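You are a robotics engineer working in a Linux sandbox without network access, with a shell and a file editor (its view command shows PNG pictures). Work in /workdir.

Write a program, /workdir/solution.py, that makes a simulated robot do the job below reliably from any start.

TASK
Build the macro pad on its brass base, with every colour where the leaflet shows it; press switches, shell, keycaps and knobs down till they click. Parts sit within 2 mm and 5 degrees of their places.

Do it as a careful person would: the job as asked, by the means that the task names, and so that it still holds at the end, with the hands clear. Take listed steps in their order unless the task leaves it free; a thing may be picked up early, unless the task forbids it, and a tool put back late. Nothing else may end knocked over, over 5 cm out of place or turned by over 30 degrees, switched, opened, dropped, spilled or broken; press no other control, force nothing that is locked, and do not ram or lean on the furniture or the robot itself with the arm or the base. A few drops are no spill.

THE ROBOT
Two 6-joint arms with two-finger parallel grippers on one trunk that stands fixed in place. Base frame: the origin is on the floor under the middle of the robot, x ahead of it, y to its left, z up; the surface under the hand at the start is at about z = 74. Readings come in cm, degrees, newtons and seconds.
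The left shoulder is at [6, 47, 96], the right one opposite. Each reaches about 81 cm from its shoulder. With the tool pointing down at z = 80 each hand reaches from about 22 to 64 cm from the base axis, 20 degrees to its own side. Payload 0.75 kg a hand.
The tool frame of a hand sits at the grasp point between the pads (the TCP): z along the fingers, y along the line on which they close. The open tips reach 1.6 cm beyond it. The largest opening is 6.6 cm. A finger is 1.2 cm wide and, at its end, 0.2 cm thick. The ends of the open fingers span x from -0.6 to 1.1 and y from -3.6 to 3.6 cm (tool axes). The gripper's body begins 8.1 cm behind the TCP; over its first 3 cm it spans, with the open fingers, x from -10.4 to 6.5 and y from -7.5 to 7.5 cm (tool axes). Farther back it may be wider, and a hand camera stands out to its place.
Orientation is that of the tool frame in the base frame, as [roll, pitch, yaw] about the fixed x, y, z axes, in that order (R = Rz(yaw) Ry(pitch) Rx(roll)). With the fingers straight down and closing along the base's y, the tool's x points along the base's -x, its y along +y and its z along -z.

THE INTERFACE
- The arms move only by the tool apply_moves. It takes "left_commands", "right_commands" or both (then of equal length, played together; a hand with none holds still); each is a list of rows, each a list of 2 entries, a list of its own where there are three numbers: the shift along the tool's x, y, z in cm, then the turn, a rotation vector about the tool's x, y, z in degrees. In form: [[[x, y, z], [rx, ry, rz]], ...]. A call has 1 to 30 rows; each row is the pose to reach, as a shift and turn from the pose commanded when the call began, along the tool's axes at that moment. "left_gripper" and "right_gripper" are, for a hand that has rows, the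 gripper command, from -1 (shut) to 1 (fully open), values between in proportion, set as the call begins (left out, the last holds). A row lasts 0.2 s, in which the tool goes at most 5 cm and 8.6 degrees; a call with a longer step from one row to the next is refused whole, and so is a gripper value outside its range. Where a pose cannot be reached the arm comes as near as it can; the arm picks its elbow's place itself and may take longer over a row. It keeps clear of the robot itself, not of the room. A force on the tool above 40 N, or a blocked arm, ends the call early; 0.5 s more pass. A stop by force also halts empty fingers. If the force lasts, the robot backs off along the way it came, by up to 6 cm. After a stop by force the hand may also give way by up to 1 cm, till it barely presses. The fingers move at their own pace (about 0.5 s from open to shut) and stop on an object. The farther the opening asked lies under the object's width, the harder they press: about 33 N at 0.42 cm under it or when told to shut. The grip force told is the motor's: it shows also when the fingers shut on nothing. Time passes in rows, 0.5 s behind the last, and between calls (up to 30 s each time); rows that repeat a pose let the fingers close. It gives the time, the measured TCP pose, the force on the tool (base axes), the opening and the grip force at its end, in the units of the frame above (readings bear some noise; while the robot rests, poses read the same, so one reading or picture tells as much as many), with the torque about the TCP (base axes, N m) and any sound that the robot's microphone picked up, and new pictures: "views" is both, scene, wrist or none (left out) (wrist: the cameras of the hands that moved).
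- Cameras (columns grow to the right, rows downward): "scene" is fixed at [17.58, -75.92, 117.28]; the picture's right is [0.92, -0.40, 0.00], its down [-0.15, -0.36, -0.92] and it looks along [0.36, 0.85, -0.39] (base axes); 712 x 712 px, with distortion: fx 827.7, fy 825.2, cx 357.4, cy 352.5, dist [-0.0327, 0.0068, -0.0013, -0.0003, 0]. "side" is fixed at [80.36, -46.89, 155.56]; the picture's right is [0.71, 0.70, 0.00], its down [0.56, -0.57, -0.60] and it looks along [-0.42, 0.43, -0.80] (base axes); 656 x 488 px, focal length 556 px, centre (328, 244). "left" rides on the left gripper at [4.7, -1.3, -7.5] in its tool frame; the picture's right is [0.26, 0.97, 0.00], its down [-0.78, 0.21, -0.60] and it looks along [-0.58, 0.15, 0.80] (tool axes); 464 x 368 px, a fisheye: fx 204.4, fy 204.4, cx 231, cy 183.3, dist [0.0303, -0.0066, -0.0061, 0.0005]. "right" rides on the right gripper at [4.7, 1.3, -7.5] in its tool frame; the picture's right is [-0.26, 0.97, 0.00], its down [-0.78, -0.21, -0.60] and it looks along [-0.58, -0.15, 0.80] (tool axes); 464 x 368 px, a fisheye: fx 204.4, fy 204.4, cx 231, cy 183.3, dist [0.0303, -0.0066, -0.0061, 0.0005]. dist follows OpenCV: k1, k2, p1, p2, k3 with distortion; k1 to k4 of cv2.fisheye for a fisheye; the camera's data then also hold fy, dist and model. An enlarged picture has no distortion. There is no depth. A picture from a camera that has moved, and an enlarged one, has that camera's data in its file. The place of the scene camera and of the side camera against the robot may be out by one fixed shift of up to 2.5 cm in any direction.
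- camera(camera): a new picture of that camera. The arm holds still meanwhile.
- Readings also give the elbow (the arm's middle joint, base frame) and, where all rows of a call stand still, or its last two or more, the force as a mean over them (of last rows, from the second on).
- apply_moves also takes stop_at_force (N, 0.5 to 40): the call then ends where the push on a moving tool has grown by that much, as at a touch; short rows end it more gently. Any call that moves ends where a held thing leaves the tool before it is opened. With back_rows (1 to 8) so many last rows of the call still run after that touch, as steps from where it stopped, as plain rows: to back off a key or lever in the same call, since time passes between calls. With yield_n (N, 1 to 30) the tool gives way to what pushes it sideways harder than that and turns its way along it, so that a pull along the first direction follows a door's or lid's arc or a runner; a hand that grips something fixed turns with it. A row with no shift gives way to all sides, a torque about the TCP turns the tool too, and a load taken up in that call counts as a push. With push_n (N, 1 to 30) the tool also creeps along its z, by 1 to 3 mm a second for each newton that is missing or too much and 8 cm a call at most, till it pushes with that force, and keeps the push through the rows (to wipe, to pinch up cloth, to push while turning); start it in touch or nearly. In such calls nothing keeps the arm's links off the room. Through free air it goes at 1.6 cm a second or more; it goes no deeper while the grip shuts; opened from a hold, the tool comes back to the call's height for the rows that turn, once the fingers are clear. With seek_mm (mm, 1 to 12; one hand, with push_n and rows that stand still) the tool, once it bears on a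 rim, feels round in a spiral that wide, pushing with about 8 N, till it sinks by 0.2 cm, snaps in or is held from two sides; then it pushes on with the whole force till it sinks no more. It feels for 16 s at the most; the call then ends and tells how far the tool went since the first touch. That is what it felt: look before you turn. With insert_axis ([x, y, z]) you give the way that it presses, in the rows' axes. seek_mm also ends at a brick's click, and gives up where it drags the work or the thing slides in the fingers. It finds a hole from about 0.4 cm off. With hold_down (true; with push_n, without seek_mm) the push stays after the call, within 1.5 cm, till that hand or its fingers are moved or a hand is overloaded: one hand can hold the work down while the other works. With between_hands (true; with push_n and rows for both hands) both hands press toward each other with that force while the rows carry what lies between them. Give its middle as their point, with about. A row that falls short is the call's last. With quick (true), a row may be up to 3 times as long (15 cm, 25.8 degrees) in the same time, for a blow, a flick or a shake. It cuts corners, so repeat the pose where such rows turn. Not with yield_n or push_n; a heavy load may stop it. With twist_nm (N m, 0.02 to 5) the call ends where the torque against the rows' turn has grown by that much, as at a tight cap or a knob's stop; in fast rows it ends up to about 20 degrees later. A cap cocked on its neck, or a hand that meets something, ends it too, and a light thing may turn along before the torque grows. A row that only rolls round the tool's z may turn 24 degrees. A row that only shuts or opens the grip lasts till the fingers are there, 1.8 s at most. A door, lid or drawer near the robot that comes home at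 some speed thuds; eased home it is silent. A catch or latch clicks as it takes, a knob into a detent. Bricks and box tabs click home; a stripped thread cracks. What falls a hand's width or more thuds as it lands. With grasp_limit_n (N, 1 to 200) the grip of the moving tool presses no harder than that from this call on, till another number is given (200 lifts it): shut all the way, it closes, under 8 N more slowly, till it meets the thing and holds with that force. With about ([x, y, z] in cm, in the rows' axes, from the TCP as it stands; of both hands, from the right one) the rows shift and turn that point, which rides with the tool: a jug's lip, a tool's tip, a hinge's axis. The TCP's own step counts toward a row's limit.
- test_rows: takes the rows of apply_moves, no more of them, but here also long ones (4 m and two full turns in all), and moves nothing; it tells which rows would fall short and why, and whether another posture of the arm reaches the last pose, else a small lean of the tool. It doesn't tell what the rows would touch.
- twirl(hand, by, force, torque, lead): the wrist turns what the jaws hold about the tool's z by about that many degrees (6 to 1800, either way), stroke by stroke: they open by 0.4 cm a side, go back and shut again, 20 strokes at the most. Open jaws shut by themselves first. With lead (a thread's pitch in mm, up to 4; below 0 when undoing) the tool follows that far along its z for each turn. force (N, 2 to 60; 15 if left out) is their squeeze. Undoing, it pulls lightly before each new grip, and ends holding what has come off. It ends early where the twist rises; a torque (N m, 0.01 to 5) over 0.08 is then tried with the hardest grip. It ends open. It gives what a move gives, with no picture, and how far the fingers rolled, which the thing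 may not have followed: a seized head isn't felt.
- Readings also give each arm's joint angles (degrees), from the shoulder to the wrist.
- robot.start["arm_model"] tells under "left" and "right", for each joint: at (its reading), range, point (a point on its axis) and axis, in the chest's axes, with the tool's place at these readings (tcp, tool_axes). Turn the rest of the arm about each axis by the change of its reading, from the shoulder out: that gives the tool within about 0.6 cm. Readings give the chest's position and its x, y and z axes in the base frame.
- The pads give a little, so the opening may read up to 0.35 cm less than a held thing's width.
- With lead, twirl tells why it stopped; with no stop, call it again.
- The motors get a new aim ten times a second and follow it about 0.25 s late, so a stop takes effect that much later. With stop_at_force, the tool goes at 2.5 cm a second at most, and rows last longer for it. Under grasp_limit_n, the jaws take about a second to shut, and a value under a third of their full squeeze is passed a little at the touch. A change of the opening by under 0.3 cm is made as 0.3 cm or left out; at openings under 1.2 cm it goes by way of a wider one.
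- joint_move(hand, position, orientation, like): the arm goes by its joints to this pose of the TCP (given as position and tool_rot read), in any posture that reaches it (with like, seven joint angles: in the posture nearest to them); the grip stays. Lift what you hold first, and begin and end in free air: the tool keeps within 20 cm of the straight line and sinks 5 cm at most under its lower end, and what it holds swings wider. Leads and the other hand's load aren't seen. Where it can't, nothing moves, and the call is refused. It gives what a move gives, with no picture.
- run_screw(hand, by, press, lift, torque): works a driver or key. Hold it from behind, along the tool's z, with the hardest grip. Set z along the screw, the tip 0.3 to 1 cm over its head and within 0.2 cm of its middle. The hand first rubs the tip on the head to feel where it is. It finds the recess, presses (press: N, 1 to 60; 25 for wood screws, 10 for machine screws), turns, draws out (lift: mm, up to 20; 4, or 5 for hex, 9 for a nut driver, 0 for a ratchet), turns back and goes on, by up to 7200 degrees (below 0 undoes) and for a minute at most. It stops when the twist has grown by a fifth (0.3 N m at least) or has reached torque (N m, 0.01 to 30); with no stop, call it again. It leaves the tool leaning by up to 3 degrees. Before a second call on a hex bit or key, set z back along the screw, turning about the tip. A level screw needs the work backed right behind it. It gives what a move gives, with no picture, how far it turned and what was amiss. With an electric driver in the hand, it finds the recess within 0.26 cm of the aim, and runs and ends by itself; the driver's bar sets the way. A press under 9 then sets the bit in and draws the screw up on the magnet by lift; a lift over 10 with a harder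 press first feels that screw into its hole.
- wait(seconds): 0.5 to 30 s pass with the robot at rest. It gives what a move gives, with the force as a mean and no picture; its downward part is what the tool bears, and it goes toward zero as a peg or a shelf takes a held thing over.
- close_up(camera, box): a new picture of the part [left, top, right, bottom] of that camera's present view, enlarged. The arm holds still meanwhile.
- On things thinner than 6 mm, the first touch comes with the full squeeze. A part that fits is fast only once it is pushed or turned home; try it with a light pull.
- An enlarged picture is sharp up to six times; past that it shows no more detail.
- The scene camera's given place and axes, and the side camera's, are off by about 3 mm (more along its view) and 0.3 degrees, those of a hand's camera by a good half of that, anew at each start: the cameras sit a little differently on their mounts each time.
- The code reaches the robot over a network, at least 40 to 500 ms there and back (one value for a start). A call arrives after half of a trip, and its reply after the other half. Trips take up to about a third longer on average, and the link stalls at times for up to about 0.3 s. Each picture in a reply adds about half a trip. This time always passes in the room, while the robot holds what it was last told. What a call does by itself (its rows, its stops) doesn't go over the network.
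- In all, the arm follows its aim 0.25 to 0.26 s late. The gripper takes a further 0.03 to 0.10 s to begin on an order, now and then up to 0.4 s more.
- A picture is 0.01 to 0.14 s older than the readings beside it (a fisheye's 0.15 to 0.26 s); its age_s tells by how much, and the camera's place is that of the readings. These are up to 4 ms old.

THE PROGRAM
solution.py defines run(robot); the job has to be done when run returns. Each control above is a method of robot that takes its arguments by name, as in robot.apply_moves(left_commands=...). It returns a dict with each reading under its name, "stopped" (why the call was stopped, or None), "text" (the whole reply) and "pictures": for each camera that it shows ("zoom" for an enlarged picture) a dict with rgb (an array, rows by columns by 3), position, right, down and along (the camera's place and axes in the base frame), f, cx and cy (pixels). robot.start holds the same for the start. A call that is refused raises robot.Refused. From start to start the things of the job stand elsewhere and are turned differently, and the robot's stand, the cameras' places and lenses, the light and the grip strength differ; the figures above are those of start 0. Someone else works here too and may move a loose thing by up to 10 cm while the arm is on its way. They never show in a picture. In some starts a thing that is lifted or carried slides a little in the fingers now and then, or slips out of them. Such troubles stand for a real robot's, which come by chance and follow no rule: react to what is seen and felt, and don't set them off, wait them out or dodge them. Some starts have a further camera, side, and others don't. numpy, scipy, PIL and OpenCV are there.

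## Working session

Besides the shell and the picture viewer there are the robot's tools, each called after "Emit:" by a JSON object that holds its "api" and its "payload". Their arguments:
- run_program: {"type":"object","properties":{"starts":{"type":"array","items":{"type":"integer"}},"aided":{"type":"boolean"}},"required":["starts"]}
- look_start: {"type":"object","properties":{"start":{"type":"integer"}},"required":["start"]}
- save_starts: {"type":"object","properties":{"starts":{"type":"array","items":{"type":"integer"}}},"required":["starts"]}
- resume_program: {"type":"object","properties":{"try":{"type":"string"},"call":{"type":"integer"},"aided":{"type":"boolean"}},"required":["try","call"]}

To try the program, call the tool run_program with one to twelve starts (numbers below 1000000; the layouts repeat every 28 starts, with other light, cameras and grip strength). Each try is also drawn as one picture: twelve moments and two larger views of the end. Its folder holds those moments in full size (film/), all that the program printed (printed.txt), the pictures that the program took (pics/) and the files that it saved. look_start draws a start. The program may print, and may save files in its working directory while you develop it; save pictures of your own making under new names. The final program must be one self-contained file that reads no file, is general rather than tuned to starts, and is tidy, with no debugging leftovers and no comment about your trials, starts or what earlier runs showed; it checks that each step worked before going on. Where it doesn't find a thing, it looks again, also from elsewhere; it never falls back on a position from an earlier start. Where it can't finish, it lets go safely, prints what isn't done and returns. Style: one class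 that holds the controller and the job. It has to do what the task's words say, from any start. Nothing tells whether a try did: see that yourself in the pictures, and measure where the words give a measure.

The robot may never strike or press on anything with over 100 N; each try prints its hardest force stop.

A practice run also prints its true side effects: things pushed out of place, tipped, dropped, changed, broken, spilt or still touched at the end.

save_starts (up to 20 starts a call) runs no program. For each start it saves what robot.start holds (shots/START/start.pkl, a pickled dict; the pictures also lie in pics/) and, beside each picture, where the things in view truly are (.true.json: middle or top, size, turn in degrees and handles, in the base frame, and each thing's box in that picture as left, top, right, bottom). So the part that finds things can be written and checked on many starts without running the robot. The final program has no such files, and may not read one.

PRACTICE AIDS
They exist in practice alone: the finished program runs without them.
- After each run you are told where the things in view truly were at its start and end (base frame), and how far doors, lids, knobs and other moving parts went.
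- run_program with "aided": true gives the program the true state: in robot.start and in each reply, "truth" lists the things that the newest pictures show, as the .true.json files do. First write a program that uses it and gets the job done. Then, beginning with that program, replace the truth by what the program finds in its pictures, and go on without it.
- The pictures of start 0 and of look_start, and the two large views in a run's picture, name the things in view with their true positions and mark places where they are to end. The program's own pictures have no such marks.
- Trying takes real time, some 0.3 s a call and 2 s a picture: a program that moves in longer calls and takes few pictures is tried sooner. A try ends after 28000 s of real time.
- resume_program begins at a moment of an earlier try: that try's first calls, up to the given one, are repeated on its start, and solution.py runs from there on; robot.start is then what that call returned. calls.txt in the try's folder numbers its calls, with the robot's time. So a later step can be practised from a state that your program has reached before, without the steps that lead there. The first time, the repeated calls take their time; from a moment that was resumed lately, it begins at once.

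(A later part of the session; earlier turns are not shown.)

```bash
cd /workdir; cat src/35_arm.py src/50_run.py
```

```text
# ---------------------------------------------------------------- arms

JOINTS = [0, 1, 3, 4, 5, 6]
DOWN = frame(turn=(180, 0, 0))


def tool_of(reading, hand):
    T = frame(reading[hand + "_position"])
    T[:3, :3] = Rotation.from_euler("xyz", reading[hand + "_tool_rot"], degrees=True).as_matrix()
    return T


def chain_of(start, hand):
    model = start["arm_model"][hand]
    chest = np.array(start["chest position"])
    tool = frame(chest + model["tcp"])
    tool[:3, :3] = Rotation.from_matrix(np.array(model["tool_axes"]).T).as_matrix()
    at, limits, points, axes = (np.array(model[key], float)[JOINTS] for key in ("at", "range", "point", "axis"))
    axes = unit(axes)
    return SimpleNamespace(at=at, limits=limits, points=points + chest, axes=axes, tool=tool,
                           skews=np.cross(np.eye(3), axes[:, None]))


def forward(chain, joints):
    """Tool pose, and how it shifts (cm) and turns (degrees) for a degree of each joint."""
    T, axes, points = np.eye(4), [], []
    for axis, point, skew, angle in zip(chain.axes, chain.points, chain.skews, np.radians(joints - chain.at)):
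        axes.append(T[:3, :3] @ axis)
        points.append(apply(T, point))
        link = np.eye(4)
        link[:3, :3] += np.sin(angle) * skew + (1 - np.cos(angle)) * skew @ skew
        link[:3, 3] = point - link[:3, :3] @ point
        T = T @ link
    T = T @ chain.tool
    return T, np.hstack([np.radians(np.cross(axes, T[:3, 3] - points)), axes]).T


def gap(T, goal):
    """Shift and turn from one pose to another, in the base's axes."""
    return np.r_[goal[:3, 3] - T[:3, 3], turn_of(goal @ inv(T))]


def backward(chain, goal, joints):
    """Joint angles near the given ones that reach a pose, or None."""
    for _ in range(25):
        T, rates = forward(chain, joints)
        miss = gap(T, goal)
        if np.abs(miss).max() < 1e-4:
            return joints
        step = np.linalg.solve(rates.T @ rates + 1e-7 * np.eye(6), rates.T @ miss)
        joints = joints + step * min(1.0, 20 / np.abs(step).max())
    return None


def step_without(joint, rates, miss):
    """The step of all joints but one that best makes up a miss."""
    return np.insert(np.linalg.lstsq(np.delete(rates, joint, 1), miss, rcond=None)[0], joint, 0)


def between(T, goal, share):
    way = gap(T, goal) * share
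    out = frame(turn=way[3:]) @ T
    out[:3, 3] = T[:3, 3] + way[:3]
    return out


def steps_for(T, goal, length, angle):
    way = gap(T, goal)
    return int(np.ceil(max(np.linalg.norm(way[:3]) / length, np.linalg.norm(way[3:]) / angle, 0.5)))


def rows_for(start, poses):
    """Poses as rows of a move: shifts and turns along the axes of the pose that it starts from."""
    return [change_of(inv(start) @ T).reshape(2, 3).tolist() for T in poses]
def run(robot):
    PadBuilder(robot).run()
```

```bash
cd /workdir; sed -n 1,400p src/40_builder.py
```

```text
# ---------------------------------------------------------------- the job

TABLE = 74.0
TRAVEL = TABLE + 8.5
WORKPLACE = frame((28.4, -2.5, TABLE), (0, 0, -90))         # both hands reach the pad here, pointing down
LOOKOUTS = [(x, y) for x in (30, 43, 55) for y in (-6, 10, 25, 40)]     # of the left hand; the right one mirrors them
TIP = np.array([0.385, 0.0, 1.52])                          # middle of the fingertips in the tool frame
OPEN = 6.6
WRIST = 20.0                                                # how far the wrist lies behind the tool
REACH = 57.3                                                # farthest that a wrist works from its shoulder
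TIPPINGS = [(0, 0, 0), (20, 0, 0), (-20, 0, 0), (0, 20, 0), (0, -20, 0)]
LEANS = (-30, -15, 0, 20, 45)                               # as far as the gripper's body stays off the table
UPRIGHT = 45                                                # a part that is tilted by more has tumbled
SURE = 0.47                                                 # the least score of a fit that finds a thing anew
TRIES = 6
AIM = frame((0.05, -0.02, 0))                               # a small part slides away from the shoulder on a rim
BODY = [(x, y, -6.9) for x in np.linspace(-10.4, 6.5, 7) for y in np.linspace(-7.5, 7.5, 6)]    # of the gripper

# A joint comes to rest this far (degrees) behind its command: the middle and half the width of its friction band.
LAG = np.array([-0.06, -1.15, -0.3, 0.0, 0.0, 0.0])
BAND = np.array([0.11, 1.25, 0.3, 0.15, 0.27, 0.2])
SAG = np.array([0, 0.028, 0, 0, 0, 0])                      # more for each centimetre that the arm stretches out
SHAKE = np.array([0.4, 0, 0, 0.8, 1.0, 0.8])
STIR = np.array([[0.45, 0, 0, 0, 0, 0], [0, 0, 0, 0, 1.2, 0]])
STIFFNESS = np.array([4.3, 4.3, 4.3, 2.1, 2.1, 2.1])        # N m per degree
SHOULDER, ELBOW, BEND, SPIN = 1, 2, 4, 5
PRECISION = np.array([0.015, 0.015, 0.2, 0.7, 0.7, 0.3])    # how nearly a fine step should meet its pose

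Trouble = RuntimeError


def grasp(tips, turn, lean=0):
    """Tool pose with the fingertips at a point, the camera's side at a yaw, and the wrist leaning to that side."""
    return frame(tips, (0, 0, turn)) @ frame(turn=(0, lean, 0)) @ DOWN @ frame(-TIP)


def tipped(thing, pose, turn):
    """A pose turned about the thing's middle."""
    middle = frame((0, 0, thing.top / 2))
    return pose @ middle @ frame(turn=turn) @ inv(middle)


def relabelled(part, pose):
    """A pose in which a part looks the same, with its x axis uppermost, or along the pad's if it stands upright."""
    spin = np.degrees(np.arctan2(pose[2, 1], pose[2, 0])) if tilt_of(pose) > 10 else yaw_of(WORKPLACE) - yaw_of(pose)
    return pose @ frame(turn=(0, 0, part.period * np.round(spin / part.period) if part.period else spin))


def better(fit_a, fit_b, factor):
    return fit_a.ok and fit_a.score > fit_b.score + 0.02 and (fit_a.evidence > factor * fit_b.evidence or not fit_b.ok)


def stance(thing, grip):
    """The pose that a thing takes in a grip: the fingers turn a small one flat to their faces."""
    slope = np.degrees(np.arcsin((thing.pose @ grip)[2, 1]))
    return tipped(thing, thing.pose, -thing.small * slope * unit(np.cross(grip[:3, 1], thing.pose[2, :3])))


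def covers(thing, places, margin=0.0):
    """Whether places lie within a margin of a thing's outline, seen from above."""
    if thing.pose is None:
        return np.False_
    return (np.abs(apply(inv(levelled(thing.pose, 0)), places)[..., :2]) < np.add(thing.half, margin)).all(-1)


class PadBuilder:
    """Drags the base to where both hands reach it, builds the pad there, and puts pad and trays back.

    One Kalman filter holds the places of all things and the error of each hand's readings. As that error
    changes with posture, the filter also remembers what it was when the working hand last stood over the pad.
    """

    def __init__(self, robot):
        self.robot = robot
        self.left, self.right = self.hands = [self.new_hand(name) for name in ("left", "right")]
        self.things = things_of_the_job()
        self.pad, self.case_tray, self.key_tray, *self.parts = self.things
        self.trays = self.case_tray, self.key_tray
        self.at_pad = SimpleNamespace(hand=None, error=np.zeros(6), looked=None)
        for k, item in enumerate([*self.hands, self.at_pad, *self.things]):
            item.block = slice(6 * k, 6 * k + 6)
        self.doubt = np.kron(np.eye(3 + len(self.things)), doubt_of(0.5, 3))
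        self.mating = None
        self.read(robot.start)

    # ------------------------------------------------------------ readings and frames

    def new_hand(self, name):
        start = self.robot.start
        tool, eye = tool_of(start, name), view_of(start["pictures"][name])
        return SimpleNamespace(name=name, side=1 if name == "left" else -1, chain=chain_of(start, name),
                               command=tool, rest=np.zeros(6), friction=0.7, eye=eye, lens=inv(tool) @ eye.T,
                               mount=inv(tool) @ eye.T, error=np.zeros(6), looked=tool, white=None,
                               adrift=True, held=None, grip=None, hold=None, source=None)

    def read(self, reply):
        for hand in self.hands:
            hand.tool = tool_of(reply, hand.name)
            joints = np.array(reply[hand.name + "_joint angles"])[JOINTS]
            exact = backward(hand.chain, hand.tool, joints)
            hand.joints = joints if exact is None else exact
            hand.opening = reply[hand.name + "_gripper_width"]
        sounds = " ".join(line for line in reply["text"].splitlines() if line.startswith("heard"))
        if self.mating and ("snap" in sounds or "click" in sounds):
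            self.mating.clicked = True

    def call(self, control, **arguments):
        try:
            reply = getattr(self.robot, control)(**arguments)
        except self.robot.Refused as refusal:
            raise Trouble(f"{control} was refused: {refusal}") from refusal
        if "left_position" in reply:
            self.read(reply)
        return reply

    def other(self, hand):
        return self.right if hand is self.left else self.left

    def hand_for(self, thing):
        return self.right if thing.small or thing is self.key_tray else self.left

    @staticmethod
    def bearing(hand, p):
        out = p - hand.chain.points[SHOULDER]
        return frame(turn=(0, 0, np.degrees(np.arctan2(out[1], out[0]))))

    def corrected(self, hand, T, sign=1):
        """Where the tool truly is when it reads T; with sign -1, what it reads when it truly is at T."""
        out = frame(turn=apply(self.bearing(hand, T[:3, 3]), sign * hand.error[3:])) @ T
        out[:3, 3] = T[:3, 3] + sign * hand.error[:3]
        return out

    def where(self, hand):
        return self.corrected(hand, hand.tool)

    def posture(self, hand, goal):
        """Joint angles that put the tool truly at a pose, or None if it is out of reach."""
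        goal = self.corrected(hand, goal, -1)
        waist = yaw_of(self.bearing(hand, goal[:3, 3]))
        spin = wrap(waist + 180 - yaw_of(goal))
        joints = backward(hand.chain, goal, np.array([-hand.side * waist, 30, 80, 0, 70, -hand.side * spin]))
        low, high = hand.chain.limits.T
        return joints if joints is not None and (low + 2 < joints).all() and (joints < high - 2).all() else None

    def reaches(self, hand, goal):
        """Whether a hand can work at a pose, with room left for corrections."""
        if apart(apply(goal, (0, 0, -WRIST)), hand.chain.points[SHOULDER]) > REACH:
            return False
        joints = self.posture(hand, goal)
        return joints is not None and abs(joints[SPIN]) < 165 and joints[BEND] > 15 and self.keeps_clear(hand, goal)

    def keeps_clear(self, hand, goal):
        """Whether the arm stays off the robot's own body at a pose, and a little nearer."""
        if min(goal[0, 3], apply(goal, (0, 0, -WRIST))[0]) > 27:
            return True
        rows = rows_for(hand.command, [shifted(self.corrected(hand, goal, -1), (-0.8, 0, 0))])
        return "no clear posture" not in self.call("test_rows", **{hand.name + "_commands": rows})["text"]

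    # ------------------------------------------------------------ moving

    def send(self, hand, aims, opening=None, rest=2, **options):
        """Leads the commanded pose through a list of joint angles, and lets the arm come to rest."""
        path, last = [], hand.command
        for aim in aims:
            T = forward(hand.chain, np.clip(aim, *(hand.chain.limits + (0.3, -0.3)).T))[0]
            n = steps_for(last, T, 4.8, 8.3)
            path += [between(last, T, i / n) for i in range(1, n)] + [T]
            last = T
        path += [last] * rest
        if opening is not None:
            options[hand.name + "_gripper"] = float(np.clip(2 * opening / OPEN - 1, -1, 1))
        while path:
            options[hand.name + "_commands"] = rows_for(hand.command, path[:30])
            reply = self.call("apply_moves", **options)
            hand.command, path = path[:30][-1], path[30:]
            if reply["stopped"] or "out of reach" in reply["text"]:
                hand.command, hand.adrift = hand.tool, True
                raise Trouble(reply["stopped"] or f"the {hand.name} hand fell short")

    def slack(self, hand):
        """How far each joint's command leads it, from the middle of its friction band."""
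        aim = backward(hand.chain, hand.command, hand.joints)
        return np.zeros(6) if aim is None else aim - hand.joints - LAG

    def follow(self, hand, path, **options):
        """Runs through joint angles, commanding each joint ahead by its friction and its sag."""
        def sag(joints):
            return SAG * (apart(forward(hand.chain, joints)[0][:3, 3], hand.chain.points[SHOULDER]) - 33)

        way, aims = (self.slack(hand) + sag(hand.joints)) / BAND, []
        for last, joints in zip([hand.joints] + path, path):
            way = np.clip(way + (joints - last) / 0.05, -1, 1)
            aims.append(joints + LAG + way * BAND - sag(joints))
        self.send(hand, aims, **options)

    def line(self, hand, goal, step=2.0, **options):
        """Moves the tool straight to a pose, `step` cm at a time."""
        start, goal = hand.tool, self.corrected(hand, goal, -1)
        n, path = steps_for(start, goal, step, 3 * step), [hand.joints]
        for i in range(n):
            path.append(backward(hand.chain, between(start, goal, (i + 1) / n), path[-1]))
            if path[-1] is None:
                raise Trouble("a place is out of reach")
        self.follow(hand, path[1:], **options)

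    def lowest(self, hand, tool):
        """The least height at which the tool may pass a place. A part is carried low, so that it can't fall far."""
        if not hand.held:
            return TRAVEL
        points = apply(tool, np.vstack([apply(hand.grip, hand.held.form.edges[::7, :3]), BODY, TIP]))
        tops = [covers(thing, points, 2.5) * (thing.pose[2, 3] + thing.top)
                for thing in (self.pad, *self.trays, *self.lying()) if thing.pose is not None]
        return tool[2, 3] + 1.2 + (np.max(tops, 0).clip(TABLE + 1.2) - points[:, 2]).max()

    def swing(self, hand, goal, **options):
        """Moves the tool to a pose by its joints, starting and ending gently and not dipping on the way."""
        end = self.posture(hand, goal)
        if end is None:
            raise Trouble("a place is out of reach")
        n = int(np.ceil(np.max(np.abs(end - hand.joints) / (2.5, 2.5, 4, 5, 5, 5)))) + 1
        shares = (1 - np.cos(np.pi * np.arange(n + 1) / n)) / 2
        path = [hand.joints + share * (end - hand.joints) for share in shares]
        poses = np.array([forward(hand.chain, joints)[0] for joints in path])
        places = poses[:, :3, 3]
        if hand.held:
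            least = [places[0, 2], *(self.lowest(hand, T) - hand.error[2] for T in poses[1:-1]), places[-1, 2]]
            places[1:-1, 2] = (least - 0.5 * np.linalg.norm(places[1:-1, None, :2] - places[:, :2], axis=2)).max(1)
        else:
            places[:, 2] = np.maximum(places[:, 2], np.interp(shares, (0, 1), places[[0, -1], 2]))
        exact = [backward(hand.chain, T, joints) for T, joints in zip(poses, path)]
        self.follow(hand, [rough if joints is None else joints for joints, rough in zip(exact, path)][1:], **options)

    def rise(self, hand, by, step=0.7):
        """Goes straight up, or up and toward the shoulder where the arm is too stretched for that."""
        goal = shifted(self.where(hand), (0, 0, by))
        if self.posture(hand, goal) is None:
            goal = shifted(goal, apply(self.bearing(hand, goal[:3, 3]), (-0.4 * by, 0, 0)))
        self.line(hand, goal, step)

    def lift(self, hand):
        """Rises clear of everything round the tool."""
        for more in (0, 0.5, 1):
            short = self.lowest(hand, self.where(hand)) - self.where(hand)[2, 3]
            if short > 0.45:
                self.rise(hand, short + more, 1.5)

    def travel(self, hand, goal, **options):
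        """Goes to a pose over the top of everything."""
        self.lift(hand)
        extra = max(self.lowest(hand, goal) - goal[2, 3], 0)
        self.swing(hand, shifted(goal, (0, 0, extra)), **options)
        if extra > 0.6:
            self.line(hand, goal, 1.5)

    def jump(self, hand, goal):
        """Goes to a pose in free air by the robot's own joint move, which also sets the commanded pose anew."""
        joints = self.posture(hand, goal)
        joints = hand.joints if joints is None else joints
        goal = forward(hand.chain, joints + LAG)[0]
        angles = Rotation.from_matrix(goal[:3, :3]).as_euler("xyz", degrees=True)
        self.call("joint_move", hand=hand.name, position=goal[:3, 3].tolist(), orientation=angles.tolist(),
                  like=np.insert(joints, 2, 0).tolist())
        hand.command, hand.adrift = goal, False

    @staticmethod
    def parking(hand):
        return grasp((31, 33 * hand.side, TABLE + 17), 90 * hand.side)

    def park(self, hand):
        if np.linalg.norm(gap(hand.tool, self.parking(hand))[:3]) > 4:
            self.travel(hand, self.parking(hand))

    def fingers(self, hand, opening, **options):
        self.send(hand, [], opening=opening, rest=4, **options)

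    def creep(self, hand, miss, shake=1.0):
        """Moves the tips one small step, never upward.

        The sticky elbow stays if it can, and a fading shake frees the wrist. Each step also tells how far
        the command must lead the shoulder to overcome its friction.
        """
        tool, rates = forward(hand.chain, hand.joints)
        rates[:3] += np.radians(np.cross(rates[3:].T, tool[:3, :3] @ TIP)).T
        miss, rates = miss / PRECISION, rates / PRECISION[:, None]
        step = step_without(ELBOW, rates, miss)
        if np.abs(miss - rates @ step).max() > 2:
            step = np.linalg.lstsq(rates, miss, rcond=None)[0]
        if step[SHOULDER] < -0.1:
            step = step_without(SHOULDER, rates, miss)
        slack = np.where(SHAKE * shake > 0, hand.rest, self.slack(hand))
        if step[SHOULDER] > 0.05:
            slack[SHOULDER] = max(slack[SHOULDER], hand.friction - 0.15)
        else:
            step[SHOULDER], slack[SHOULDER] = 0, min(slack[SHOULDER], hand.friction - 0.4)
        before, aim = hand.joints, hand.joints + LAG + slack + step
        self.send(hand, [aim + SHAKE * shake * share for share in (1, -0.7, 0.4, 0)], rest=1)
        slack = self.slack(hand)
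        hand.rest += 0.3 * (shake == 1) * np.clip(slack - hand.rest, -0.35, 0.35)
        if hand.joints[SHOULDER] - before[SHOULDER] > 0.2:
            hand.friction += 0.15 * np.clip(slack[SHOULDER] - hand.friction, -0.3, 0.3)

    def miss(self, hand, goal):
        """Shift and turn that would take the fingertips to where they are with the tool at a pose."""
        return gap(self.where(hand) @ frame(TIP), goal @ frame(TIP))

    def lower(self, hand, goal, height=0.0, within=0.05, shake=1.0, step=0.3):
        """Lets the tool down to a height over a pose, or till it bears on something. Gives the height reached."""
        stalls = trims = 0
        for _ in range(25):
            miss = self.miss(hand, goal)
            above = -miss[2] - height
            trims += above < 0.08
            if stalls >= 2 or trims > 4 or (above < 0.08 and np.hypot(*miss[:2]) < within):
                break
            drop = np.clip(above, 0, max(step, above / 2 * (shake == 1))) * (above > 0.08)
            z = hand.tool[2, 3]
            self.creep(hand, np.r_[0.9 * miss[:2], -drop, 0.7 * miss[3:]], shake)
            stalls = (stalls + 1) * (drop > 0 and z - hand.tool[2, 3] < 0.25 * drop)
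        return -self.miss(hand, goal)[2]

    def align(self, hand, goal, height, within, sag):
        """Lowers the tool, and comes down anew whenever it ends up aside, or lower than it may sag."""
        for attempt in range(5):
            if attempt:
                self.rise(hand, 1.2)
            over = self.lower(hand, goal, height, within) - height
            if over > 0.3 or (over > -sag and np.hypot(*self.miss(hand, goal)[:2]) < within + 0.04):
                break
        return over

    def stir(self, hand, size):
        """Leads the tool round in small circles while it bears on something, so that a part finds its hole."""
        aim = hand.joints + LAG + self.slack(hand)
        angles = np.linspace(0, 6 * np.pi, 25)[1:-1]
        circles = size * np.sin(angles / 6) ** 0.5 * (np.cos(angles), np.sin(angles))
        self.send(hand, [*(aim + circles.T @ STIR), aim])

    def bear(self, hand, force):
        """Pushes straight down from where the tool is: each joint is led ahead by its share of the load."""
        give = -np.degrees(forward(hand.chain, hand.joints)[1][2]) / 100 * force / STIFFNESS
        slack = self.slack(hand)
        lead = give + BAND * np.sign(give) * (np.abs(give) > 0.05)
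        self.send(hand, [hand.joints + LAG + slack + (lead - slack) * share for share in (1 / 3, 2 / 3, 1)])

    def relax(self, hand):
        """Leads every joint to where it stands, so that the tool presses on nothing."""
        self.send(hand, [hand.joints + LAG])

    # ------------------------------------------------------------ measuring

    def picture(self, hand, box=None):
        """A view from a hand's camera, whole or enlarged, set at the camera's true place."""
        if box is None:
            view = view_of(self.call("camera", camera=hand.name)["pictures"][hand.name])
        else:
            view = view_of(self.call("close_up", camera=hand.name, box=[float(b) for b in box])["pictures"]["zoom"])
        view.reading = view.T @ inv(hand.lens)
        view.T = self.corrected(hand, view.reading) @ hand.mount
        return view

    def in_the_way(self, hand, thing=None):
        """What may hide a thing, with a margin: the hand's fingers, what they hold, and large parts that lie about."""
        tool = self.where(hand)
        others = [(grown(finger_shape(max(hand.opening - 0.1, 0)), 0.03), tool)]
        if hand.held:
            others.append((grown(hand.held.form, 0.25 if not hand.held.small else 0.1), tool @ hand.grip))
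        if thing is not None and not thing.rest:
            others += [(grown(part.form, 0.5), part.pose) for part in self.lying() if not part.small]
        return others

    def lying(self):
        """The parts that lie loose in known places."""
        return [part for part in self.parts if part.known and all(part is not hand.held for hand in self.hands)]

    def close_ups(self, hand, form, pose, others, margin, most=3):
        """Enlarged views that together show what the camera can see of a shape."""
        eye = hand.eye
        eye.T = self.where(hand) @ hand.mount
        pixels = seen_edges(eye, form, pose, others, 1.0).pixels
        if len(pixels) < 8:
            return []
        spare = margin * eye.f[0] / np.linalg.norm(pose[:3, 3] - eye.T[:3, 3])
        along = pixels[:, np.argmax(np.ptp(pixels, axis=0))]
        count = int(min(most, np.ceil(np.ptp(along) / 130)))
        share = np.minimum((along - along.min()) / np.ptp(along) * count, count - 1).astype(int)
        size, views = np.array(eye.rgb.shape[1::-1]), []
        for k in np.unique(share):
            low, high = pixels[share == k].min(0), pixels[share == k].max(0)
            half = np.clip((high - low).max() / 2 + spare, 39, 110)
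            middle = np.clip((low + high) / 2, half, size - half)
            views.append(self.picture(hand, np.r_[middle - half, middle + half]))
        return views

    def match(self, hand, thing, views, guesses, doubt, others):
        """The best fit of a thing to views from some guesses; `ok` tells whether its shape and colour are there."""
        fits = [fit(views, thing.form, guess, doubt, others, seed) for seed, guess in enumerate(guesses)]
        if max(f.score for f in fits) < thing.good + 0.1:
            fits += [fit(views, thing.form, guesses[0], doubt, others, seed) for seed in (21, 22)]
        found = max(fits, key=lambda f: f.evidence)
        found.ok = found.score > thing.good
```

```bash
cd /workdir; sed -n 401,740p src/40_builder.py
```

```text
        if found.ok and thing.small:
            colours = [each.colour for each in self.things if each.kind == thing.kind]
            found.ok = colour_seen(views, thing, found.pose, hand.white, others, colours) == thing.colour
        if not thing.period:
            found.pose = found.pose @ frame(turn=(0, 0, -yaw_of(inv(guesses[0]) @ found.pose)))
        return found

    def suppose(self, thing, pose, shift, turn):
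        """Forgets what was known of a thing's place, for a new guess that may be off by about these amounts."""
        thing.pose = pose
        self.doubt[thing.block] = self.doubt[:, thing.block] = 0
        self.doubt[thing.block, thing.block] = doubt_of(shift, turn)

    def loosen(self, thing, shift, turn):
        """Allows for a thing having slid by about these amounts."""
        self.doubt[thing.block, thing.block] += doubt_of((shift, shift, 0), (0, 0, turn))

    def expect(self, hand, thing):
        """How all errors bear on where a hand's camera sees a thing, and the covariance of that."""
        way = gap(hand.looked, hand.tool)
        way = np.linalg.norm(way[:3]) + np.linalg.norm(way[3:5]) + abs(way[5]) / 10
        self.doubt[hand.block, hand.block] += doubt_of(0.018, 0.08) * way
        hand.looked, p = hand.tool, self.where(hand)[:3, 3]
        effect = np.zeros((6, len(self.doubt)))
        effect[:, thing.block] = np.eye(6)
        effect[:, hand.block] = -lever(inv(thing.pose) @ frame(p))
        effect[:, hand.block][:, 3:] = effect[:, hand.block][:, 3:] @ self.bearing(hand, p)[:3, :3]
        glimpse = hand.held is not None and not hand.held.small
        noise = doubt_of(0.25, 1) if thing in self.trays else doubt_of(0.08, 0.6) if glimpse else doubt_of(0.02, 0.15)
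        return effect, effect @ self.doubt @ effect.T + noise

    def learn(self, hand, thing, found):
        """Shares what a fit has shown between the hand's error and the places of the things."""
        effect, doubt = self.expect(hand, thing)
        gain = self.doubt @ effect.T @ np.linalg.inv(doubt)
        change = gain @ change_of(inv(thing.pose) @ found.pose)
        self.doubt -= gain @ (doubt - found.doubt) @ gain.T
        for each in *self.hands, self.at_pad:
            each.error += change[each.block]
        for each in self.things:
            if each.pose is not None:
                each.pose = each.pose @ frame(*change[each.block].reshape(2, 3))

    def copy_error(self, source, target):
        """Hands on an estimate of a hand's error with all that is known about it."""
        target.error, target.looked = source.error.copy(), source.looked
        self.doubt[target.block] = self.doubt[source.block]
        self.doubt[:, target.block] = self.doubt[:, source.block]

    def measure(self, hand, thing, wary=True):
        """Looks closely at a thing where it should be. Tells whether it is there.

        A wary look also allows for a surprise: the thing shifted or tipped, or one key mistaken for the next.
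        """
        (effect, doubt), others = self.expect(hand, thing), self.in_the_way(hand, thing)
        margin = 0.4 + 0.5 * wary + 2.5 * np.sqrt(doubt[:2, :2].max())
        views = self.close_ups(hand, thing.form, thing.pose, others, margin)
        found = self.match(hand, thing, views, [thing.pose], doubt, others)
        if wary and thing.small:
            guesses = [tipped(thing, found.pose, turn) for turn in TIPPINGS]
            wide = self.match(hand, thing, views, guesses, doubt_of(0.25, (4, 4, 2)), others)
            if better(wide, found, 1.04):
                found = wide
                self.suppose(thing, found.pose, 5, 30)
        elif wary:
            loose, surprise = thing.rest > 0, np.zeros_like(self.doubt)
            surprise[hand.block, hand.block] = doubt_of(0.15, 0.8)
            surprise[thing.block, thing.block] = doubt_of((0.5, 0.5, 0.2 * loose), (3 * loose, 0.7 * loose, 2))
            steps = (0,) if thing in self.trays else (0, -PITCH, PITCH)
            guesses = [pose @ frame((x, 0, 0)) for pose in (found.pose, thing.pose) for x in steps]
            wide = self.match(hand, thing, views, guesses, doubt + effect @ surprise @ effect.T, others)
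            if better(wide, found, 1.15):
                found = wide
                self.doubt += surprise
        if found.ok:
            self.learn(hand, thing, found)
        return found.ok

    def insist(self, hand, thing, wary=True):
        thing.known = self.measure(hand, thing, wary)
        if not thing.known:
            raise Trouble(f"the {thing.name} isn't where it was")

    def measure_grip(self, hand):
        """Finds how the held part sits in the fingers, between which it may have slid or swung."""
        tool, part = self.where(hand), hand.held
        others = self.in_the_way(hand)[:1]
        views = self.close_ups(hand, part.form, tool @ hand.grip, others, 0.7, 2)
        for view in views:
            view.T = tool @ hand.mount
        found = self.match(hand, part, views, [tool @ hand.grip], doubt_of((0.15, 0.1, 0.2), (1.3, 2, 1.3)), others)
        if found.score < part.good + 0.08:
            swung = [tool @ frame(TIP, (0, by, 0)) @ frame(-TIP) @ hand.grip for by in (0, -12, 12, -24, 24)]
            wide = self.match(hand, part, views, swung, doubt_of((0.4, 0.1, 0.4), (2, 6, 2)), others)
            found = wide if wide.score > found.score + 0.04 else found
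        if not found.ok:
            raise Trouble(f"the {part.name} doesn't sit in the fingers as it should")
        hand.grip = inv(tool) @ found.pose

    def find_fingers(self, hand):
        """Learns how the camera sits on the hand from the outline of the fingers."""
        self.fingers(hand, 3.0)
        view = self.picture(hand, (140, 90, 324, 274))
        found = fit([view], finger_shape(hand.opening), view.T @ inv(hand.mount), doubt_of(0.2, 0.2))
        if found.score > 0.35:
            hand.mount = inv(found.pose) @ view.T

    # ------------------------------------------------------------ finding

    def look_out(self, hand, middle, distance=32):
        """A whole view with a point of the table in the part that the fingers leave free, if the arm gets there."""
        for lean in (10, 20, 30, 40):
            goal = self.bearing(hand, middle) @ grasp((0, 0, 0), 180, lean)
            goal[:3, 3] = middle - goal[:3, :3] @ (hand.mount[:3, 3] + (-distance / 8, 0, distance))
            joints = self.posture(hand, goal)
            if joints is not None and joints[ELBOW] > 25 and self.keeps_clear(hand, goal):
                self.park(self.other(hand))
                self.travel(hand, goal, opening=None if hand.held else OPEN)
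                view = self.picture(hand)
                hand.white = table_tone(view, middle, self.in_the_way(hand))
                return view
        return None

    def footing(self, thing, p):
        """How high above the table a thing would lie at a place."""
        if thing.rest and covers(self.pad, p):
            return thing.seat
        on_tray = any(tray.pose is None or covers(tray, p) for tray in self.trays)
        return thing.rest if on_tray else min(thing.rest, 0.2)

    def confirm(self, hand, thing, guess):
        """Checks a sighting in enlarged views, every way round that the thing may lie, and notes its place."""
        def suppose(pose):
            stands = not thing.rest
            tilt = 0.05 if stands else 1 if thing.small else 3
            self.suppose(thing, levelled(pose, guess[2, 3]), (5, 5, 0.02 if stands else 0.5), (tilt, tilt, 10))

        ray = guess[:3, 3] - (self.where(hand) @ hand.mount)[:3, 3]
        guess = shifted(guess, ray / ray[2] * (TABLE + self.footing(thing, guess[:3, 3]) - guess[2, 3]))
        suppose(guess)
        prior, others = self.expect(hand, thing)[1], self.in_the_way(hand, thing)
        views = self.close_ups(hand, thing.form, guess, others, 1.5)
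        turns = {self.case_tray.kind: (0, 90), "board": (0, 180), "plate": (0, 180), "shell": (0, 180)}
        fits = []
        for turn in turns.get(thing.kind, (0,)):
            pose = guess @ frame(turn=(0, 0, turn))
            if thing is self.pad or 0 < thing.period < 360:
                period = min(thing.period, 180)
                pose = pose @ frame(turn=(0, 0, period * np.round(wrap(yaw_of(WORKPLACE) - yaw_of(pose)) / period)))
            elif not thing.period:
                pose = frame(pose[:3, 3], (0, 0, yaw_of(self.key_tray.pose if self.key_tray.known else WORKPLACE)))
            ray = apply(inv(pose), hand.eye.T[:3, 3])
            aside = 1.0 if thing in self.trays else 0.3
            doubt = doubt_of((aside, aside, 0.05), (*np.sqrt(prior.diagonal()[3:5]), 6 if thing.small else 2))
            doubt[:3, :3] += np.outer(ray, ray) / ray[2] ** 2 * prior[2, 2]
            fits.append(self.match(hand, thing, views, [pose], doubt, others))
        found = max(fits, key=lambda f: f.score)
        found.ok &= found.score > SURE
        if found.ok:
            suppose(found.pose)
            self.learn(hand, thing, found)
        return found.ok

    def look_around(self, hand, near):
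        """Gives views, each with its middle: one round a point, and then one from each lookout, the nearest first."""
        lookouts = sorted([(x, hand.side * y) for x, y in LOOKOUTS], key=lambda p: apart(p, near))
        for middle in [np.array([*p[:2], TABLE]) for p in [near] + lookouts]:
            view = self.look_out(hand, middle)
            if view is not None:
                yield view, middle

    def search(self, hand, things, near):
        """Looks for things that lie the right way up."""
        if all(thing.known for thing in things):
            return
        for view, middle in self.look_around(hand, near):
            seen = [(score, thing, inv(view.T) @ pose) for thing in things if not thing.known
                    for score, pose in sightings(view, thing, middle, hand.white, self.in_the_way(hand))]
            for _, thing, pose in sorted(seen, key=lambda sighting: (sighting[1] in self.trays, -sighting[0])):
                pose, last = self.corrected(hand, view.reading) @ hand.mount @ pose, thing.pose
                if not thing.known and not (thing.rest and self.lying_at(pose, thing.small)):
                    thing.known = self.confirm(hand, thing, pose)
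                    thing.pose = thing.pose if thing.known else last
            if all(thing.known for thing in things):
                return

    def lying_at(self, pose, small):
        """The small or large parts that are held to lie at a place."""
        return [part for part in self.lying() if part.small == small and apart(part.pose[:3, 3], pose[:3, 3]) < 1.2]

    def room(self, points, thing):
        """About how far points keep off the table, and off all known things but one."""
        around = [each for each in (self.pad, *self.trays, *self.lying()) if each.known and each is not thing]
        gaps = [clearance(each.form, apply(inv(each.pose), points)) for each in around]
        return min([points[:, 2].min() - TABLE] + gaps)

    def examine(self, hand, part, sighting):
        """Tries a small part on all its sides against a sighting. Notes its place, unless that is some other part's."""
        eye, others = (self.where(hand) @ hand.mount)[:3, 3], self.in_the_way(hand)
        ray = apply(sighting, (0, 0, part.face)) - eye
        middles = [eye + ray / ray[2] * (TABLE + height - eye[2]) for height in np.arange(5.5, 0.5, -0.2)]
        middle = next((p for p in middles if self.room(p - [(0, 0, 0.6)], part) < 0), middles[-1])
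        views = self.close_ups(hand, part.form, frame(middle - (0, 0, part.top / 2)), others, 1.2)
        guess = relabelled(part, fit_anyhow(views, part, middle, ray, others).pose)
        found = self.match(hand, part, views, [guess], doubt_of(0.2, 3), others)
        crown = apply(found.pose, [(0, 0, part.top / 2)]) + (0, 0, 0.6)
        if not found.ok or found.score < SURE or not shown(hand.eye, crown, [(self.pad.form, self.pad.pose)])[1].all():
            return
        fitted = [(each, self.pad.pose @ each.place) for each in self.things if each.small and each not in self.parts]
        for rival, pose in fitted + [(each, each.pose) for each in self.lying() if each.small]:
            if apart(pose[:3, 3], middle) < 1.8:
                centre = middle - ray / ray[2] * (middle[2] - pose[2, 3] - rival.top / 2)
                guess = frame((*centre[:2], pose[2, 3]), turn_of(pose))
                other = self.match(hand, rival, views, [guess], doubt_of(0.3, 3), others)
                if other.ok and other.score > SURE and 1.5 * other.evidence > found.evidence:
                    return
        for mistaken in self.lying_at(found.pose, True):
            mistaken.known = False
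        self.suppose(part, found.pose, 5, 30)
        self.learn(hand, part, found)
        part.known = True

    def track_down(self, hand, part, near):
        """Looks for a small part however it lies, going close to each spot of its colour."""
        visited = []
        for view, middle in self.look_around(hand, near):
            for _, pose in sightings(view, part, middle, hand.white, self.in_the_way(hand)):
                spot = np.array([*pose[:2, 3], TABLE])
                close = all(apart(spot, p) > 1.5 for p in visited) and self.look_out(hand, spot, 18)
                if close:
                    visited.append(spot)
                    for _, sighting in sightings(close, part, spot, hand.white, self.in_the_way(hand), 2, 2.5):
                        self.examine(hand, part, sighting)
                        if part.known:
                            return

    def find(self, hand, thing):
        """Makes sure that a thing's place is known."""
        near = (50, 20 * hand.side * (thing is not self.pad)) if thing.pose is None else thing.pose[:3, 3]
        if thing is self.pad and not thing.known:
            self.at_pad.hand = None
        for seeker in hand, self.other(hand):
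            if not thing.known and not (seeker.held and seeker is not hand):
                if thing.small:
                    self.track_down(seeker, thing, near)
                else:
                    self.search(seeker, [thing], near)
        if not thing.known:
            raise Trouble(f"the {thing.name} is nowhere to be seen")

    # ------------------------------------------------------------ gripping

    def holds(self, hand, thing):
        """The ways to hold a thing, each as a cost, the tool's pose in the thing's frame and the width gripped."""
        turn, hy = 90 + 90 * hand.side, thing.half[1]
        if thing is self.pad:
            return [(0.01 * (along + lean), grasp((-hand.side * along, 0, thing.tips), turn, lean), 2 * hy)
                    for along in (0, 4, 7) for lean in (0, 10, 18, 26)]
        if thing in self.trays:
            rim = [(0.02 * abs(x), grasp((x, 0.15 - hy, thing.tips), turn), 0.3) for x in range(-8, 9)]
            rails = [(0.1 + 0.002 * abs(y), grasp((x, y, thing.tips), -90), 0.6) for x in (-5, 5) for y in range(-9, 5)]
            return rim + rails * (thing is self.case_tray)
        if thing.small:
            return [(0.3 * higher + abs(wrap(spin)) / 600, grasp((0, 0, thing.tips + higher), spin), 2 * hy)
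                    for spin in range(0, 360, thing.period or 30) for higher in (0, 0.2, 0.35)
                    if tilt_of(thing.pose) < UPRIGHT]
        return [(0.01 * abs(along) + 0.3 * higher + flip / 9000,
                 grasp((along, 0, thing.tips + higher), turn + flip), 2 * hy)
                for along in (0, -1.5, 1.5, -3, 3) for higher in (0, 0.2, 0.35) for flip in (0, 180)]

    @staticmethod
    def rescues(part):
        """Holds from above on a small part however it lies, the cheaper the nearer they let it be turned to upright."""
        holds = []
        for spin in range(0, 360, part.period or 30):
            middle = frame((0, 0, part.top / 2), (0, 0, spin))
            up = (part.pose @ middle)[2]
            tilt = np.degrees(np.arctan2(-up[0], up[2]))
            for lean in LEANS:
                left = min(abs(wrap(tilt + end - lean)) for end in LEANS)
                holds += [(max(left, 25) / 200 + abs(lean) / 1000 + 0.3 * higher,
                           middle @ frame(turn=(0, -tilt, 0)) @ grasp((0, 0, higher - 0.3), 0, lean), 2 * part.half[1])
                          for higher in (0, 0.2)]
        return holds

    def choose_hold(self, hand, thing, holds, goal=None):
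        """The hold that leaves the hand most clear of other things, within reach here and at a goal, or None."""
        sunk = thing.small * min(self.room(apply(thing.pose, thing.form.edges[::5, :3]), thing), 0)
        ranked = []
        for cost, grip, width in holds:
            opening, slope = min(width + (1.2 if width > 1 else 2.2), OPEN), abs((thing.pose @ grip)[2, 1])
            tips = [TIP + (x * (0.5 + 0.35 * up), side * y, -up) for x in (-1, 0, 1) for side in (-1, 1)
                    for up in (0, 0.8, 1.6, 2.4)
                    for y in np.linspace(width / 2 + 0.1, opening / 2 + 0.2 + 0.45 * up, 4)]
            if slope < 0.6:
                points = apply(stance(thing, grip) @ grip, tips + BODY) - (0, 0, sunk)
                clear = min(self.room(points, thing), 0.25 if width > 1 else 1.0)
                ranked.append(SimpleNamespace(cost=cost + slope - clear, grip=grip, width=width, opening=opening))
        for hold in sorted(ranked, key=lambda hold: hold.cost):
            poses = [stance(thing, hold.grip)] + ([] if thing.small else [goal])
            if all(self.reaches(hand, pose @ hold.grip) for pose in poses):
                return hold
        return None

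    def seize(self, hand, thing, hold):
        """Brings the fingers round a thing, looking at it twice on the way down, and shuts them."""
        def goal(height=0.0):
            return shifted(stance(thing, hold.grip) @ hold.grip, (0, 0, height))

        if hold is None:
            raise Trouble(f"the {thing.name} is out of reach")
        clear, tray = max(thing.top - thing.tips, 0), thing in self.trays
        self.park(self.other(hand))
        self.travel(hand, goal(clear + 2.5 + 6 * tray), opening=hold.opening)
        self.loosen(thing, 0.2, 0.5)
        self.insist(hand, thing)
        if tray or apart(self.where(hand)[:3, 3], goal()[:3, 3]) > 0.5:
            self.line(hand, goal(clear + 2), 0.6)
        self.lower(hand, goal(), clear + 0.6, 0.2)
        if not tray:
            self.insist(hand, thing, wary=tilt_of(thing.pose) > UPRIGHT)
        if self.align(hand, goal(), 0, 0.08, 0.15) > 0.4:
            raise Trouble(f"the fingers don't get round the {thing.name}")
        self.fingers(hand, 0, grasp_limit_n=thing.squeeze)
        if not max(hold.width - 0.4, 0.1) < hand.opening < hold.width + 0.15:
            thing.known = False
            raise Trouble(f"the grip on the {thing.name} missed")
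        spin = thing.small * np.degrees(np.arctan2(hold.grip[0, 1], -hold.grip[1, 1]))
        hand.held, hand.hold = thing, hold
        hand.grip = inv(self.where(hand)) @ stance(thing, hold.grip) @ frame(turn=(0, 0, spin))
        if hand.source is None or not covers(self.pad, thing.pose[:3, 3]):
            hand.source = hand.tool @ hand.grip

    def let_go(self, hand):
        """Opens the fingers round what they hold, and lifts them clear."""
        self.relax(hand)
        thing, hand.held = hand.held, None
        pose = self.where(hand) @ hand.grip
        if thing.rest:
            self.suppose(thing, pose, 0.2, 2)
```

```bash
cd /workdir; sed -n 741,1060p src/40_builder.py; cp -r src src_051
```

```text
        else:
            self.suppose(thing, levelled(pose, TABLE), (0.3, 0.3, 0.02), (0.05, 0.05, 1.5))
        self.fingers(hand, min(hand.hold.opening, hand.hold.width + 0.9))
        self.rise(hand, 3)

    def drag(self, hand, thing, stops):
        """Slides the pad or a tray through level poses, with all that lies on it, and looks at it there."""
        self.seize(hand, thing, self.choose_hold(hand, thing, self.holds(hand, thing), stops[-1]))
        thing.home = thing.pose if thing.home is None else thing.home
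        riders = [(part, inv(thing.pose) @ part.pose) for part in self.lying() if covers(thing, part.pose[:3, 3])]
        try:
            for stop in stops:
                self.line(hand, shifted(stop, (0, 0, 0.05)) @ inv(hand.grip), 0.9)
            beyond = shifted(stop, (*gap(self.where(hand) @ hand.grip, stop)[:2], 0.05)) @ inv(hand.grip)
            if self.posture(hand, beyond) is not None:
                self.line(hand, beyond, 0.5)
        finally:
            thing.known = False
            self.let_go(hand)
            for part, place in riders:
                self.suppose(part, thing.pose @ place, 0.4, 2)
        if thing in self.trays:
            self.rise(hand, 6, 1.5)
        self.insist(hand, thing)

    # ------------------------------------------------------------ bringing things within reach

    def move_pad(self, goal):
        """Drags the pad to a pose, passing between the trays only straight toward or away from the robot."""
        near, far = sorted((self.pad.pose[:3, 3], goal[:3, 3]), key=lambda p: p[0])
        corner = frame((near[0] + 3, far[1], TABLE), turn_of(goal))
        hand = min(self.hands, key=lambda each: (each.held is not None,
                                                 apart(far, each.chain.points[SHOULDER]) - each.side))
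        self.at_pad.hand = None
        self.drag(hand, self.pad, [corner, goal] if far[0] > corner[0, 3] else [goal])

    def haul(self, tray, goal):
        """Drags a tray to a pose, and finds the parts on it before and after."""
        hand = self.hand_for(tray)
        self.search(hand, [part for part in self.parts if self.hand_for(part) is hand], tray.pose[:3, 3])
        riders = [part for part in self.lying() if covers(tray, part.pose[:3, 3])]
        try:
            self.drag(hand, tray, [goal])
        finally:
            for part in riders:
                part.known = False
        self.search(hand, riders, tray.pose[:3, 3])

    def bring_near(self, hand, part):
        """Hauls the tray under a part toward the robot till the hand reaches all that lies on it."""
        tray = self.key_tray if part.small else self.case_tray
        self.find(hand, tray)
        if not covers(tray, part.pose[:3, 3]):
            return
        way = unit(np.array([-1.0, -(tray is self.key_tray), 0]))
        places = [each.pose[:3, 3] for each in self.lying() if covers(tray, each.pose[:3, 3])]
        for length in np.arange(2, 16, 0.5):
            if max(apart(p + length * way, hand.chain.points[SHOULDER]) for p in places) < REACH - 1.5:
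                break
        self.haul(tray, shifted(tray.pose, length * way))

    def landing(self, hand):
        """A tool pose that sets the held part on the bare table, leaning so that the part is nearest to upright."""
        part = hand.held
        lean = min(LEANS, key=lambda lean: max(tilt_of(grasp((0, 0, 0), 0, lean) @ hand.grip), 15) + abs(lean) / 100)
        spots = [np.array([x, y, TABLE + 0.5]) for x in range(25, 42, 2) for y in range(-40, 0, 2)]
        for spot in sorted(spots, key=lambda p: apart(p, hand.tool[:3, 3])):
            if not any(covers(thing, spot, 4) for thing in (self.pad, *self.trays, *self.lying())):
                for turn in sorted(range(0, 360, 20), key=lambda turn: abs(wrap(turn - yaw_of(hand.tool)))):
                    goals = [grasp(spot, turn, each) for each in (lean, LEANS[0], LEANS[-1])]
                    if all(self.reaches(hand, goal) and self.room(apply(goal, BODY), part) > 0.3 for goal in goals):
                        foot = apply(goals[0] @ hand.grip, part.form.edges[:, :3])[:, 2].min()
                        return shifted(goals[0], (0, 0, TABLE - foot))
        raise Trouble(f"there is no room to set the {part.name} down")

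    def fetch(self, hand, part):
        """Moves a small part that has tumbled or strayed to the bare table, and turns it toward upright on the way."""
        self.seize(hand, part, self.choose_hold(hand, part, self.rescues(part)))
        hand.source = self.corrected(hand, self.landing(hand), -1) @ hand.grip
        self.put_down(hand)

    def ready_pad(self, hand):
        """Sees to it that both hands reach the pad, and that this one has had a good look at it."""
        if hand.held and not hand.held.small and not (self.pad.known and self.at_pad.hand is hand):
            self.put_down(hand)
        self.find(hand, self.pad)
        if not all(self.reaches(self.hand_for(part), self.over(part, (0, 0, part.tips))) for part in self.parts):
            self.move_pad(WORKPLACE)
        if self.at_pad.hand is not hand:
            self.park(self.other(hand))
            for height in (9, 4):
                goal = self.pad.pose @ grasp((0, 0, self.pad.top + height), 90 + 90 * hand.side)
                self.travel(hand, goal, opening=None if hand.held else OPEN)
                self.insist(hand, self.pad)
            self.at_pad.hand = hand
            self.copy_error(hand, self.at_pad)

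    # ------------------------------------------------------------ building

    def over(self, part, tips):
        """Tool pose with the fingertips at a point of a part that is in its place."""
        return self.pad.pose @ part.place @ grasp(tips, 90 + 90 * self.hand_for(part).side)

    def pick(self, hand, part):
        def hold():
            self.find(hand, part)
            return self.choose_hold(hand, part, self.holds(hand, part), WORKPLACE @ part.place)

        if hold() is None and tilt_of(part.pose) < UPRIGHT:
            self.bring_near(hand, part)
        for _ in range(4):
            if part.small and hold() is None:
                self.fetch(hand, part)
        self.seize(hand, part, hold())
        self.lift(hand)
        self.measure_grip(hand)

    @staticmethod
    def overreach(hand):
        """How much farther down the held part the fingertips are than they should be."""
        return hand.held.tips - apply(inv(hand.grip), TIP)[2]

    def insert(self, hand, part):
        """Carries the held part over its place on the pad and lets it down as far as it slides."""
        def goal(height=0.0):
            return shifted(self.pad.pose @ aim @ inv(hand.grip), (0, 0, height))

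        aim = AIM @ part.place if part.small else part.place
        self.park(self.other(hand))
        self.copy_error(self.at_pad, hand)
        self.travel(hand, goal(part.entry + 2.3) if part.small else goal(3.7) @ frame((0, 4.5 * hand.side, 0)))
        self.measure_grip(hand)
        self.insist(hand, self.pad)
        if apart(self.where(hand)[:3, 3], goal()[:3, 3]) > 0.8:
            self.line(hand, goal(4.5), 0.6)
        if not part.small:
            self.align(hand, goal(), 3.0, 0.1, 0.5)
        self.lower(hand, goal(), part.entry + 0.9, 0.12)
        self.measure_grip(hand)
        self.measure(hand, self.pad, wary=False)
        self.align(hand, goal(), part.entry + 0.1, 0.04, 0.25)
        for size in (0, 1, 1.6):
            if size:
                self.stir(hand, size)
                self.measure_grip(hand)
                self.loosen(self.pad, 0.25, 1.2)
                if part.small:
                    self.measure(hand, self.pad, wary=False)
            height = self.lower(hand, goal(), 0.15 * (part.kind == "switch"), 0.2, 0.5, 0.16 if part.small else 0.4)
            aside = np.hypot(*gap(self.where(hand) @ hand.grip, self.pad.pose @ part.place)[:2])
            if height < part.free + np.clip(self.overreach(hand), 0, 0.15) and aside < 0.24:
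                return
        raise Trouble(f"the {part.name} doesn't slide into its place")

    def press(self, hand, part, most):
        """Presses ever harder till a click is heard."""
        for force in range(8, most + 1, 6):
            if not part.clicked:
                self.bear(hand, force)

    def tap(self, hand, part):
        """Presses a part that lies in its place with the shut fingertips."""
        self.mating, goal = part, self.over(part, part.button)
        if np.linalg.norm(gap(self.where(hand), shifted(goal, (0, 0, 2)))[:3]) > 1:
            self.line(hand, shifted(goal, (0, 0, 2)), 0.6)
        self.fingers(hand, 0, grasp_limit_n=200)
        self.lower(hand, goal, 0.55)
        self.lower(hand, goal, 0, 0.2)
        self.press(hand, part, 20)
        self.relax(hand)
        self.rise(hand, 3)

    def sits(self, hand, part):
        """Looks at the pad and at a part on it. Tells whether the part lies in its place, pressed home or not."""
        part.known = False
        self.loosen(self.pad, 0.15, 0.7)
        bare, self.pad.form = self.pad.form, shape(self.pad.form, moved(part.form, part.place))
        try:
            whole = self.measure(hand, self.pad, wary=False)
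        finally:
            self.pad.form = bare
        part.known = self.measure(hand, part)
        if self.at_pad.hand is hand:
            self.copy_error(hand, self.at_pad)
        return part.known and self.in_place(part, part.pose) and (whole or part.small)

    def in_place(self, part, pose, within=0.2):
        off = inv(self.pad.pose @ part.place) @ pose
        straight = tilt_of(off) < (7 if part.small else 2.5) and (abs(yaw_of(off)) < 5 or not part.period)
        return straight and np.hypot(*off[:2, 3]) < within and off[2, 3] < 0.45

    def lies_ready(self, hand, part):
        """Whether a part that isn't held lies in its place already."""
        self.find(hand, part)
        if apart(part.pose[:3, 3], (self.pad.pose @ part.place)[:3, 3]) > 1:
            return False
        self.travel(hand, self.over(part, (0, 0, part.top + 2)), opening=OPEN)
        return self.sits(hand, part)

    def lay(self, hand, part):
        """Takes a part and lays it in its place. It is pressed in the same go, unless the fingers are in its way."""
        if not hand.held and covers(self.pad, part.pose[:3, 3]):
            self.pick(hand, part)
        self.ready_pad(hand)
        if not hand.held:
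            self.pick(hand, part)
        if self.overreach(hand) > 0.35 or tilt_of(DOWN @ hand.grip) > 25:
            self.put_down(hand)
            raise Trouble(f"the {part.name} was gripped too low or askew")
        self.mating = part
        self.insert(hand, part)
        if part.kind != "switch":
            self.press(hand, part, 20 if part.button else 8)
        if part.button and not part.clicked:
            self.measure_grip(hand)
            if not self.in_place(part, self.where(hand) @ hand.grip, 0.26):
                raise Trouble(f"the {part.name} doesn't go down")
        self.let_go(hand)
        if not self.sits(hand, part) and not part.clicked:
            raise Trouble(f"the {part.name} doesn't lie in its place")

    def assemble(self, part):
        """Puts a part in its place on the pad, and presses it till it clicks if it is one that does."""
        hand = self.hand_for(part)
        if not part.clicked and (hand.held or not self.lies_ready(hand, part)):
            self.lay(hand, part)
        if part.button and not part.clicked:
            self.tap(hand, part)
        if part.button and not part.clicked:
            raise Trouble(f"the {part.name} hasn't clicked")
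        self.pad.form = shape(self.pad.form, moved(part.form, part.place))
        if not part.small:
            self.pad.colour, self.pad.face = part.colour, part.seat + part.face
        self.pad.top = max(self.pad.top, part.seat + part.top)
        self.parts.remove(part)
        part.known = False

    # ------------------------------------------------------------ the whole job

    def put_down(self, hand):
        """Lays the held part back where it was taken from."""
        part = hand.held
        goal = self.corrected(hand, hand.source @ inv(hand.grip))
        self.travel(hand, shifted(goal, (0, 0, 2.5)))
        self.align(hand, goal, 0.8, 0.05, 0.3)
        self.lower(hand, goal, 0, 0.2)
        self.let_go(hand)
        part.known = False

    def recover(self, keep=False):
        """Gets both hands into free air after a mishap. A part that is still held is kept or laid back."""
        for hand in self.hands:
            thing = hand.held
            if thing and (thing.clicked or not thing.rest or hand.opening < hand.hold.width - 0.4):
                self.let_go(hand)
                thing.known = False
            elif self.where(hand)[2, 3] < TRAVEL - 1:
                self.relax(hand)
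                if not thing:
                    self.fingers(hand, min(hand.opening + 1, OPEN))
            self.lift(hand)
            if hand.adrift:
                self.jump(hand, self.where(hand))
            if hand.held and not keep:
                self.put_down(hand)

    def persist(self, step, *arguments):
        """Tries a step till it works, with a fresh grip on every other try. Tells whether it did."""
        for attempt in range(TRIES):
            try:
                if attempt:
                    self.recover(keep=attempt % 2 == 1)
                step(*arguments)
                return True
            except Exception as trouble:
                print(f"Try {attempt + 1}: {trouble}.")
        if step != self.recover:
            self.persist(self.recover)
        return False

    def wake(self):
        """Brings each hand to its own side, the one that is farther over first."""
        for hand in sorted(self.hands, key=lambda hand: -hand.side * hand.tool[1, 3]):
            self.jump(hand, self.parking(hand))
            self.find_fingers(hand)

    def survey(self):
        self.find(self.left, self.pad)
        for hand, tray in zip(self.hands, self.trays):
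            parts = [part for part in self.parts if self.hand_for(part) is hand]
            self.search(hand, parts + [tray], self.pad.pose[:3, 3] + (3, 26 * hand.side, 0))
            tray.home = tray.pose

    def put_back(self, thing):
        """Sees to it that the pad or a tray stands where it was found."""
        def astray():
            off = inv(thing.home) @ thing.pose
            return np.hypot(*off[:2, 3]) > 2.5 or abs(yaw_of(off)) > 15

        if thing.home is None:
            return
        thing.known &= thing is self.pad
        self.find(self.hand_for(thing), thing)
        if astray() and thing is self.pad:
            self.move_pad(thing.home)
        elif astray():
            self.haul(thing, thing.home)
        if astray():
            raise Trouble(f"the {thing.name} isn't back in its place")

    def run(self):
        going = self.persist(self.wake) and self.persist(self.survey)
        while going and self.parts:
            going = self.persist(self.assemble, self.parts[0])
        undone = [f"fitting the {part.name}" for part in self.parts]
        undone += [f"putting the {thing.name} back" for thing in (*self.trays, self.pad)
                   if not self.persist(self.put_back, thing)]
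        for hand in self.hands:
            self.persist(self.park, hand)
        print("Not done: " + ", ".join(undone) + "." if undone else "The macro pad is built.")
```

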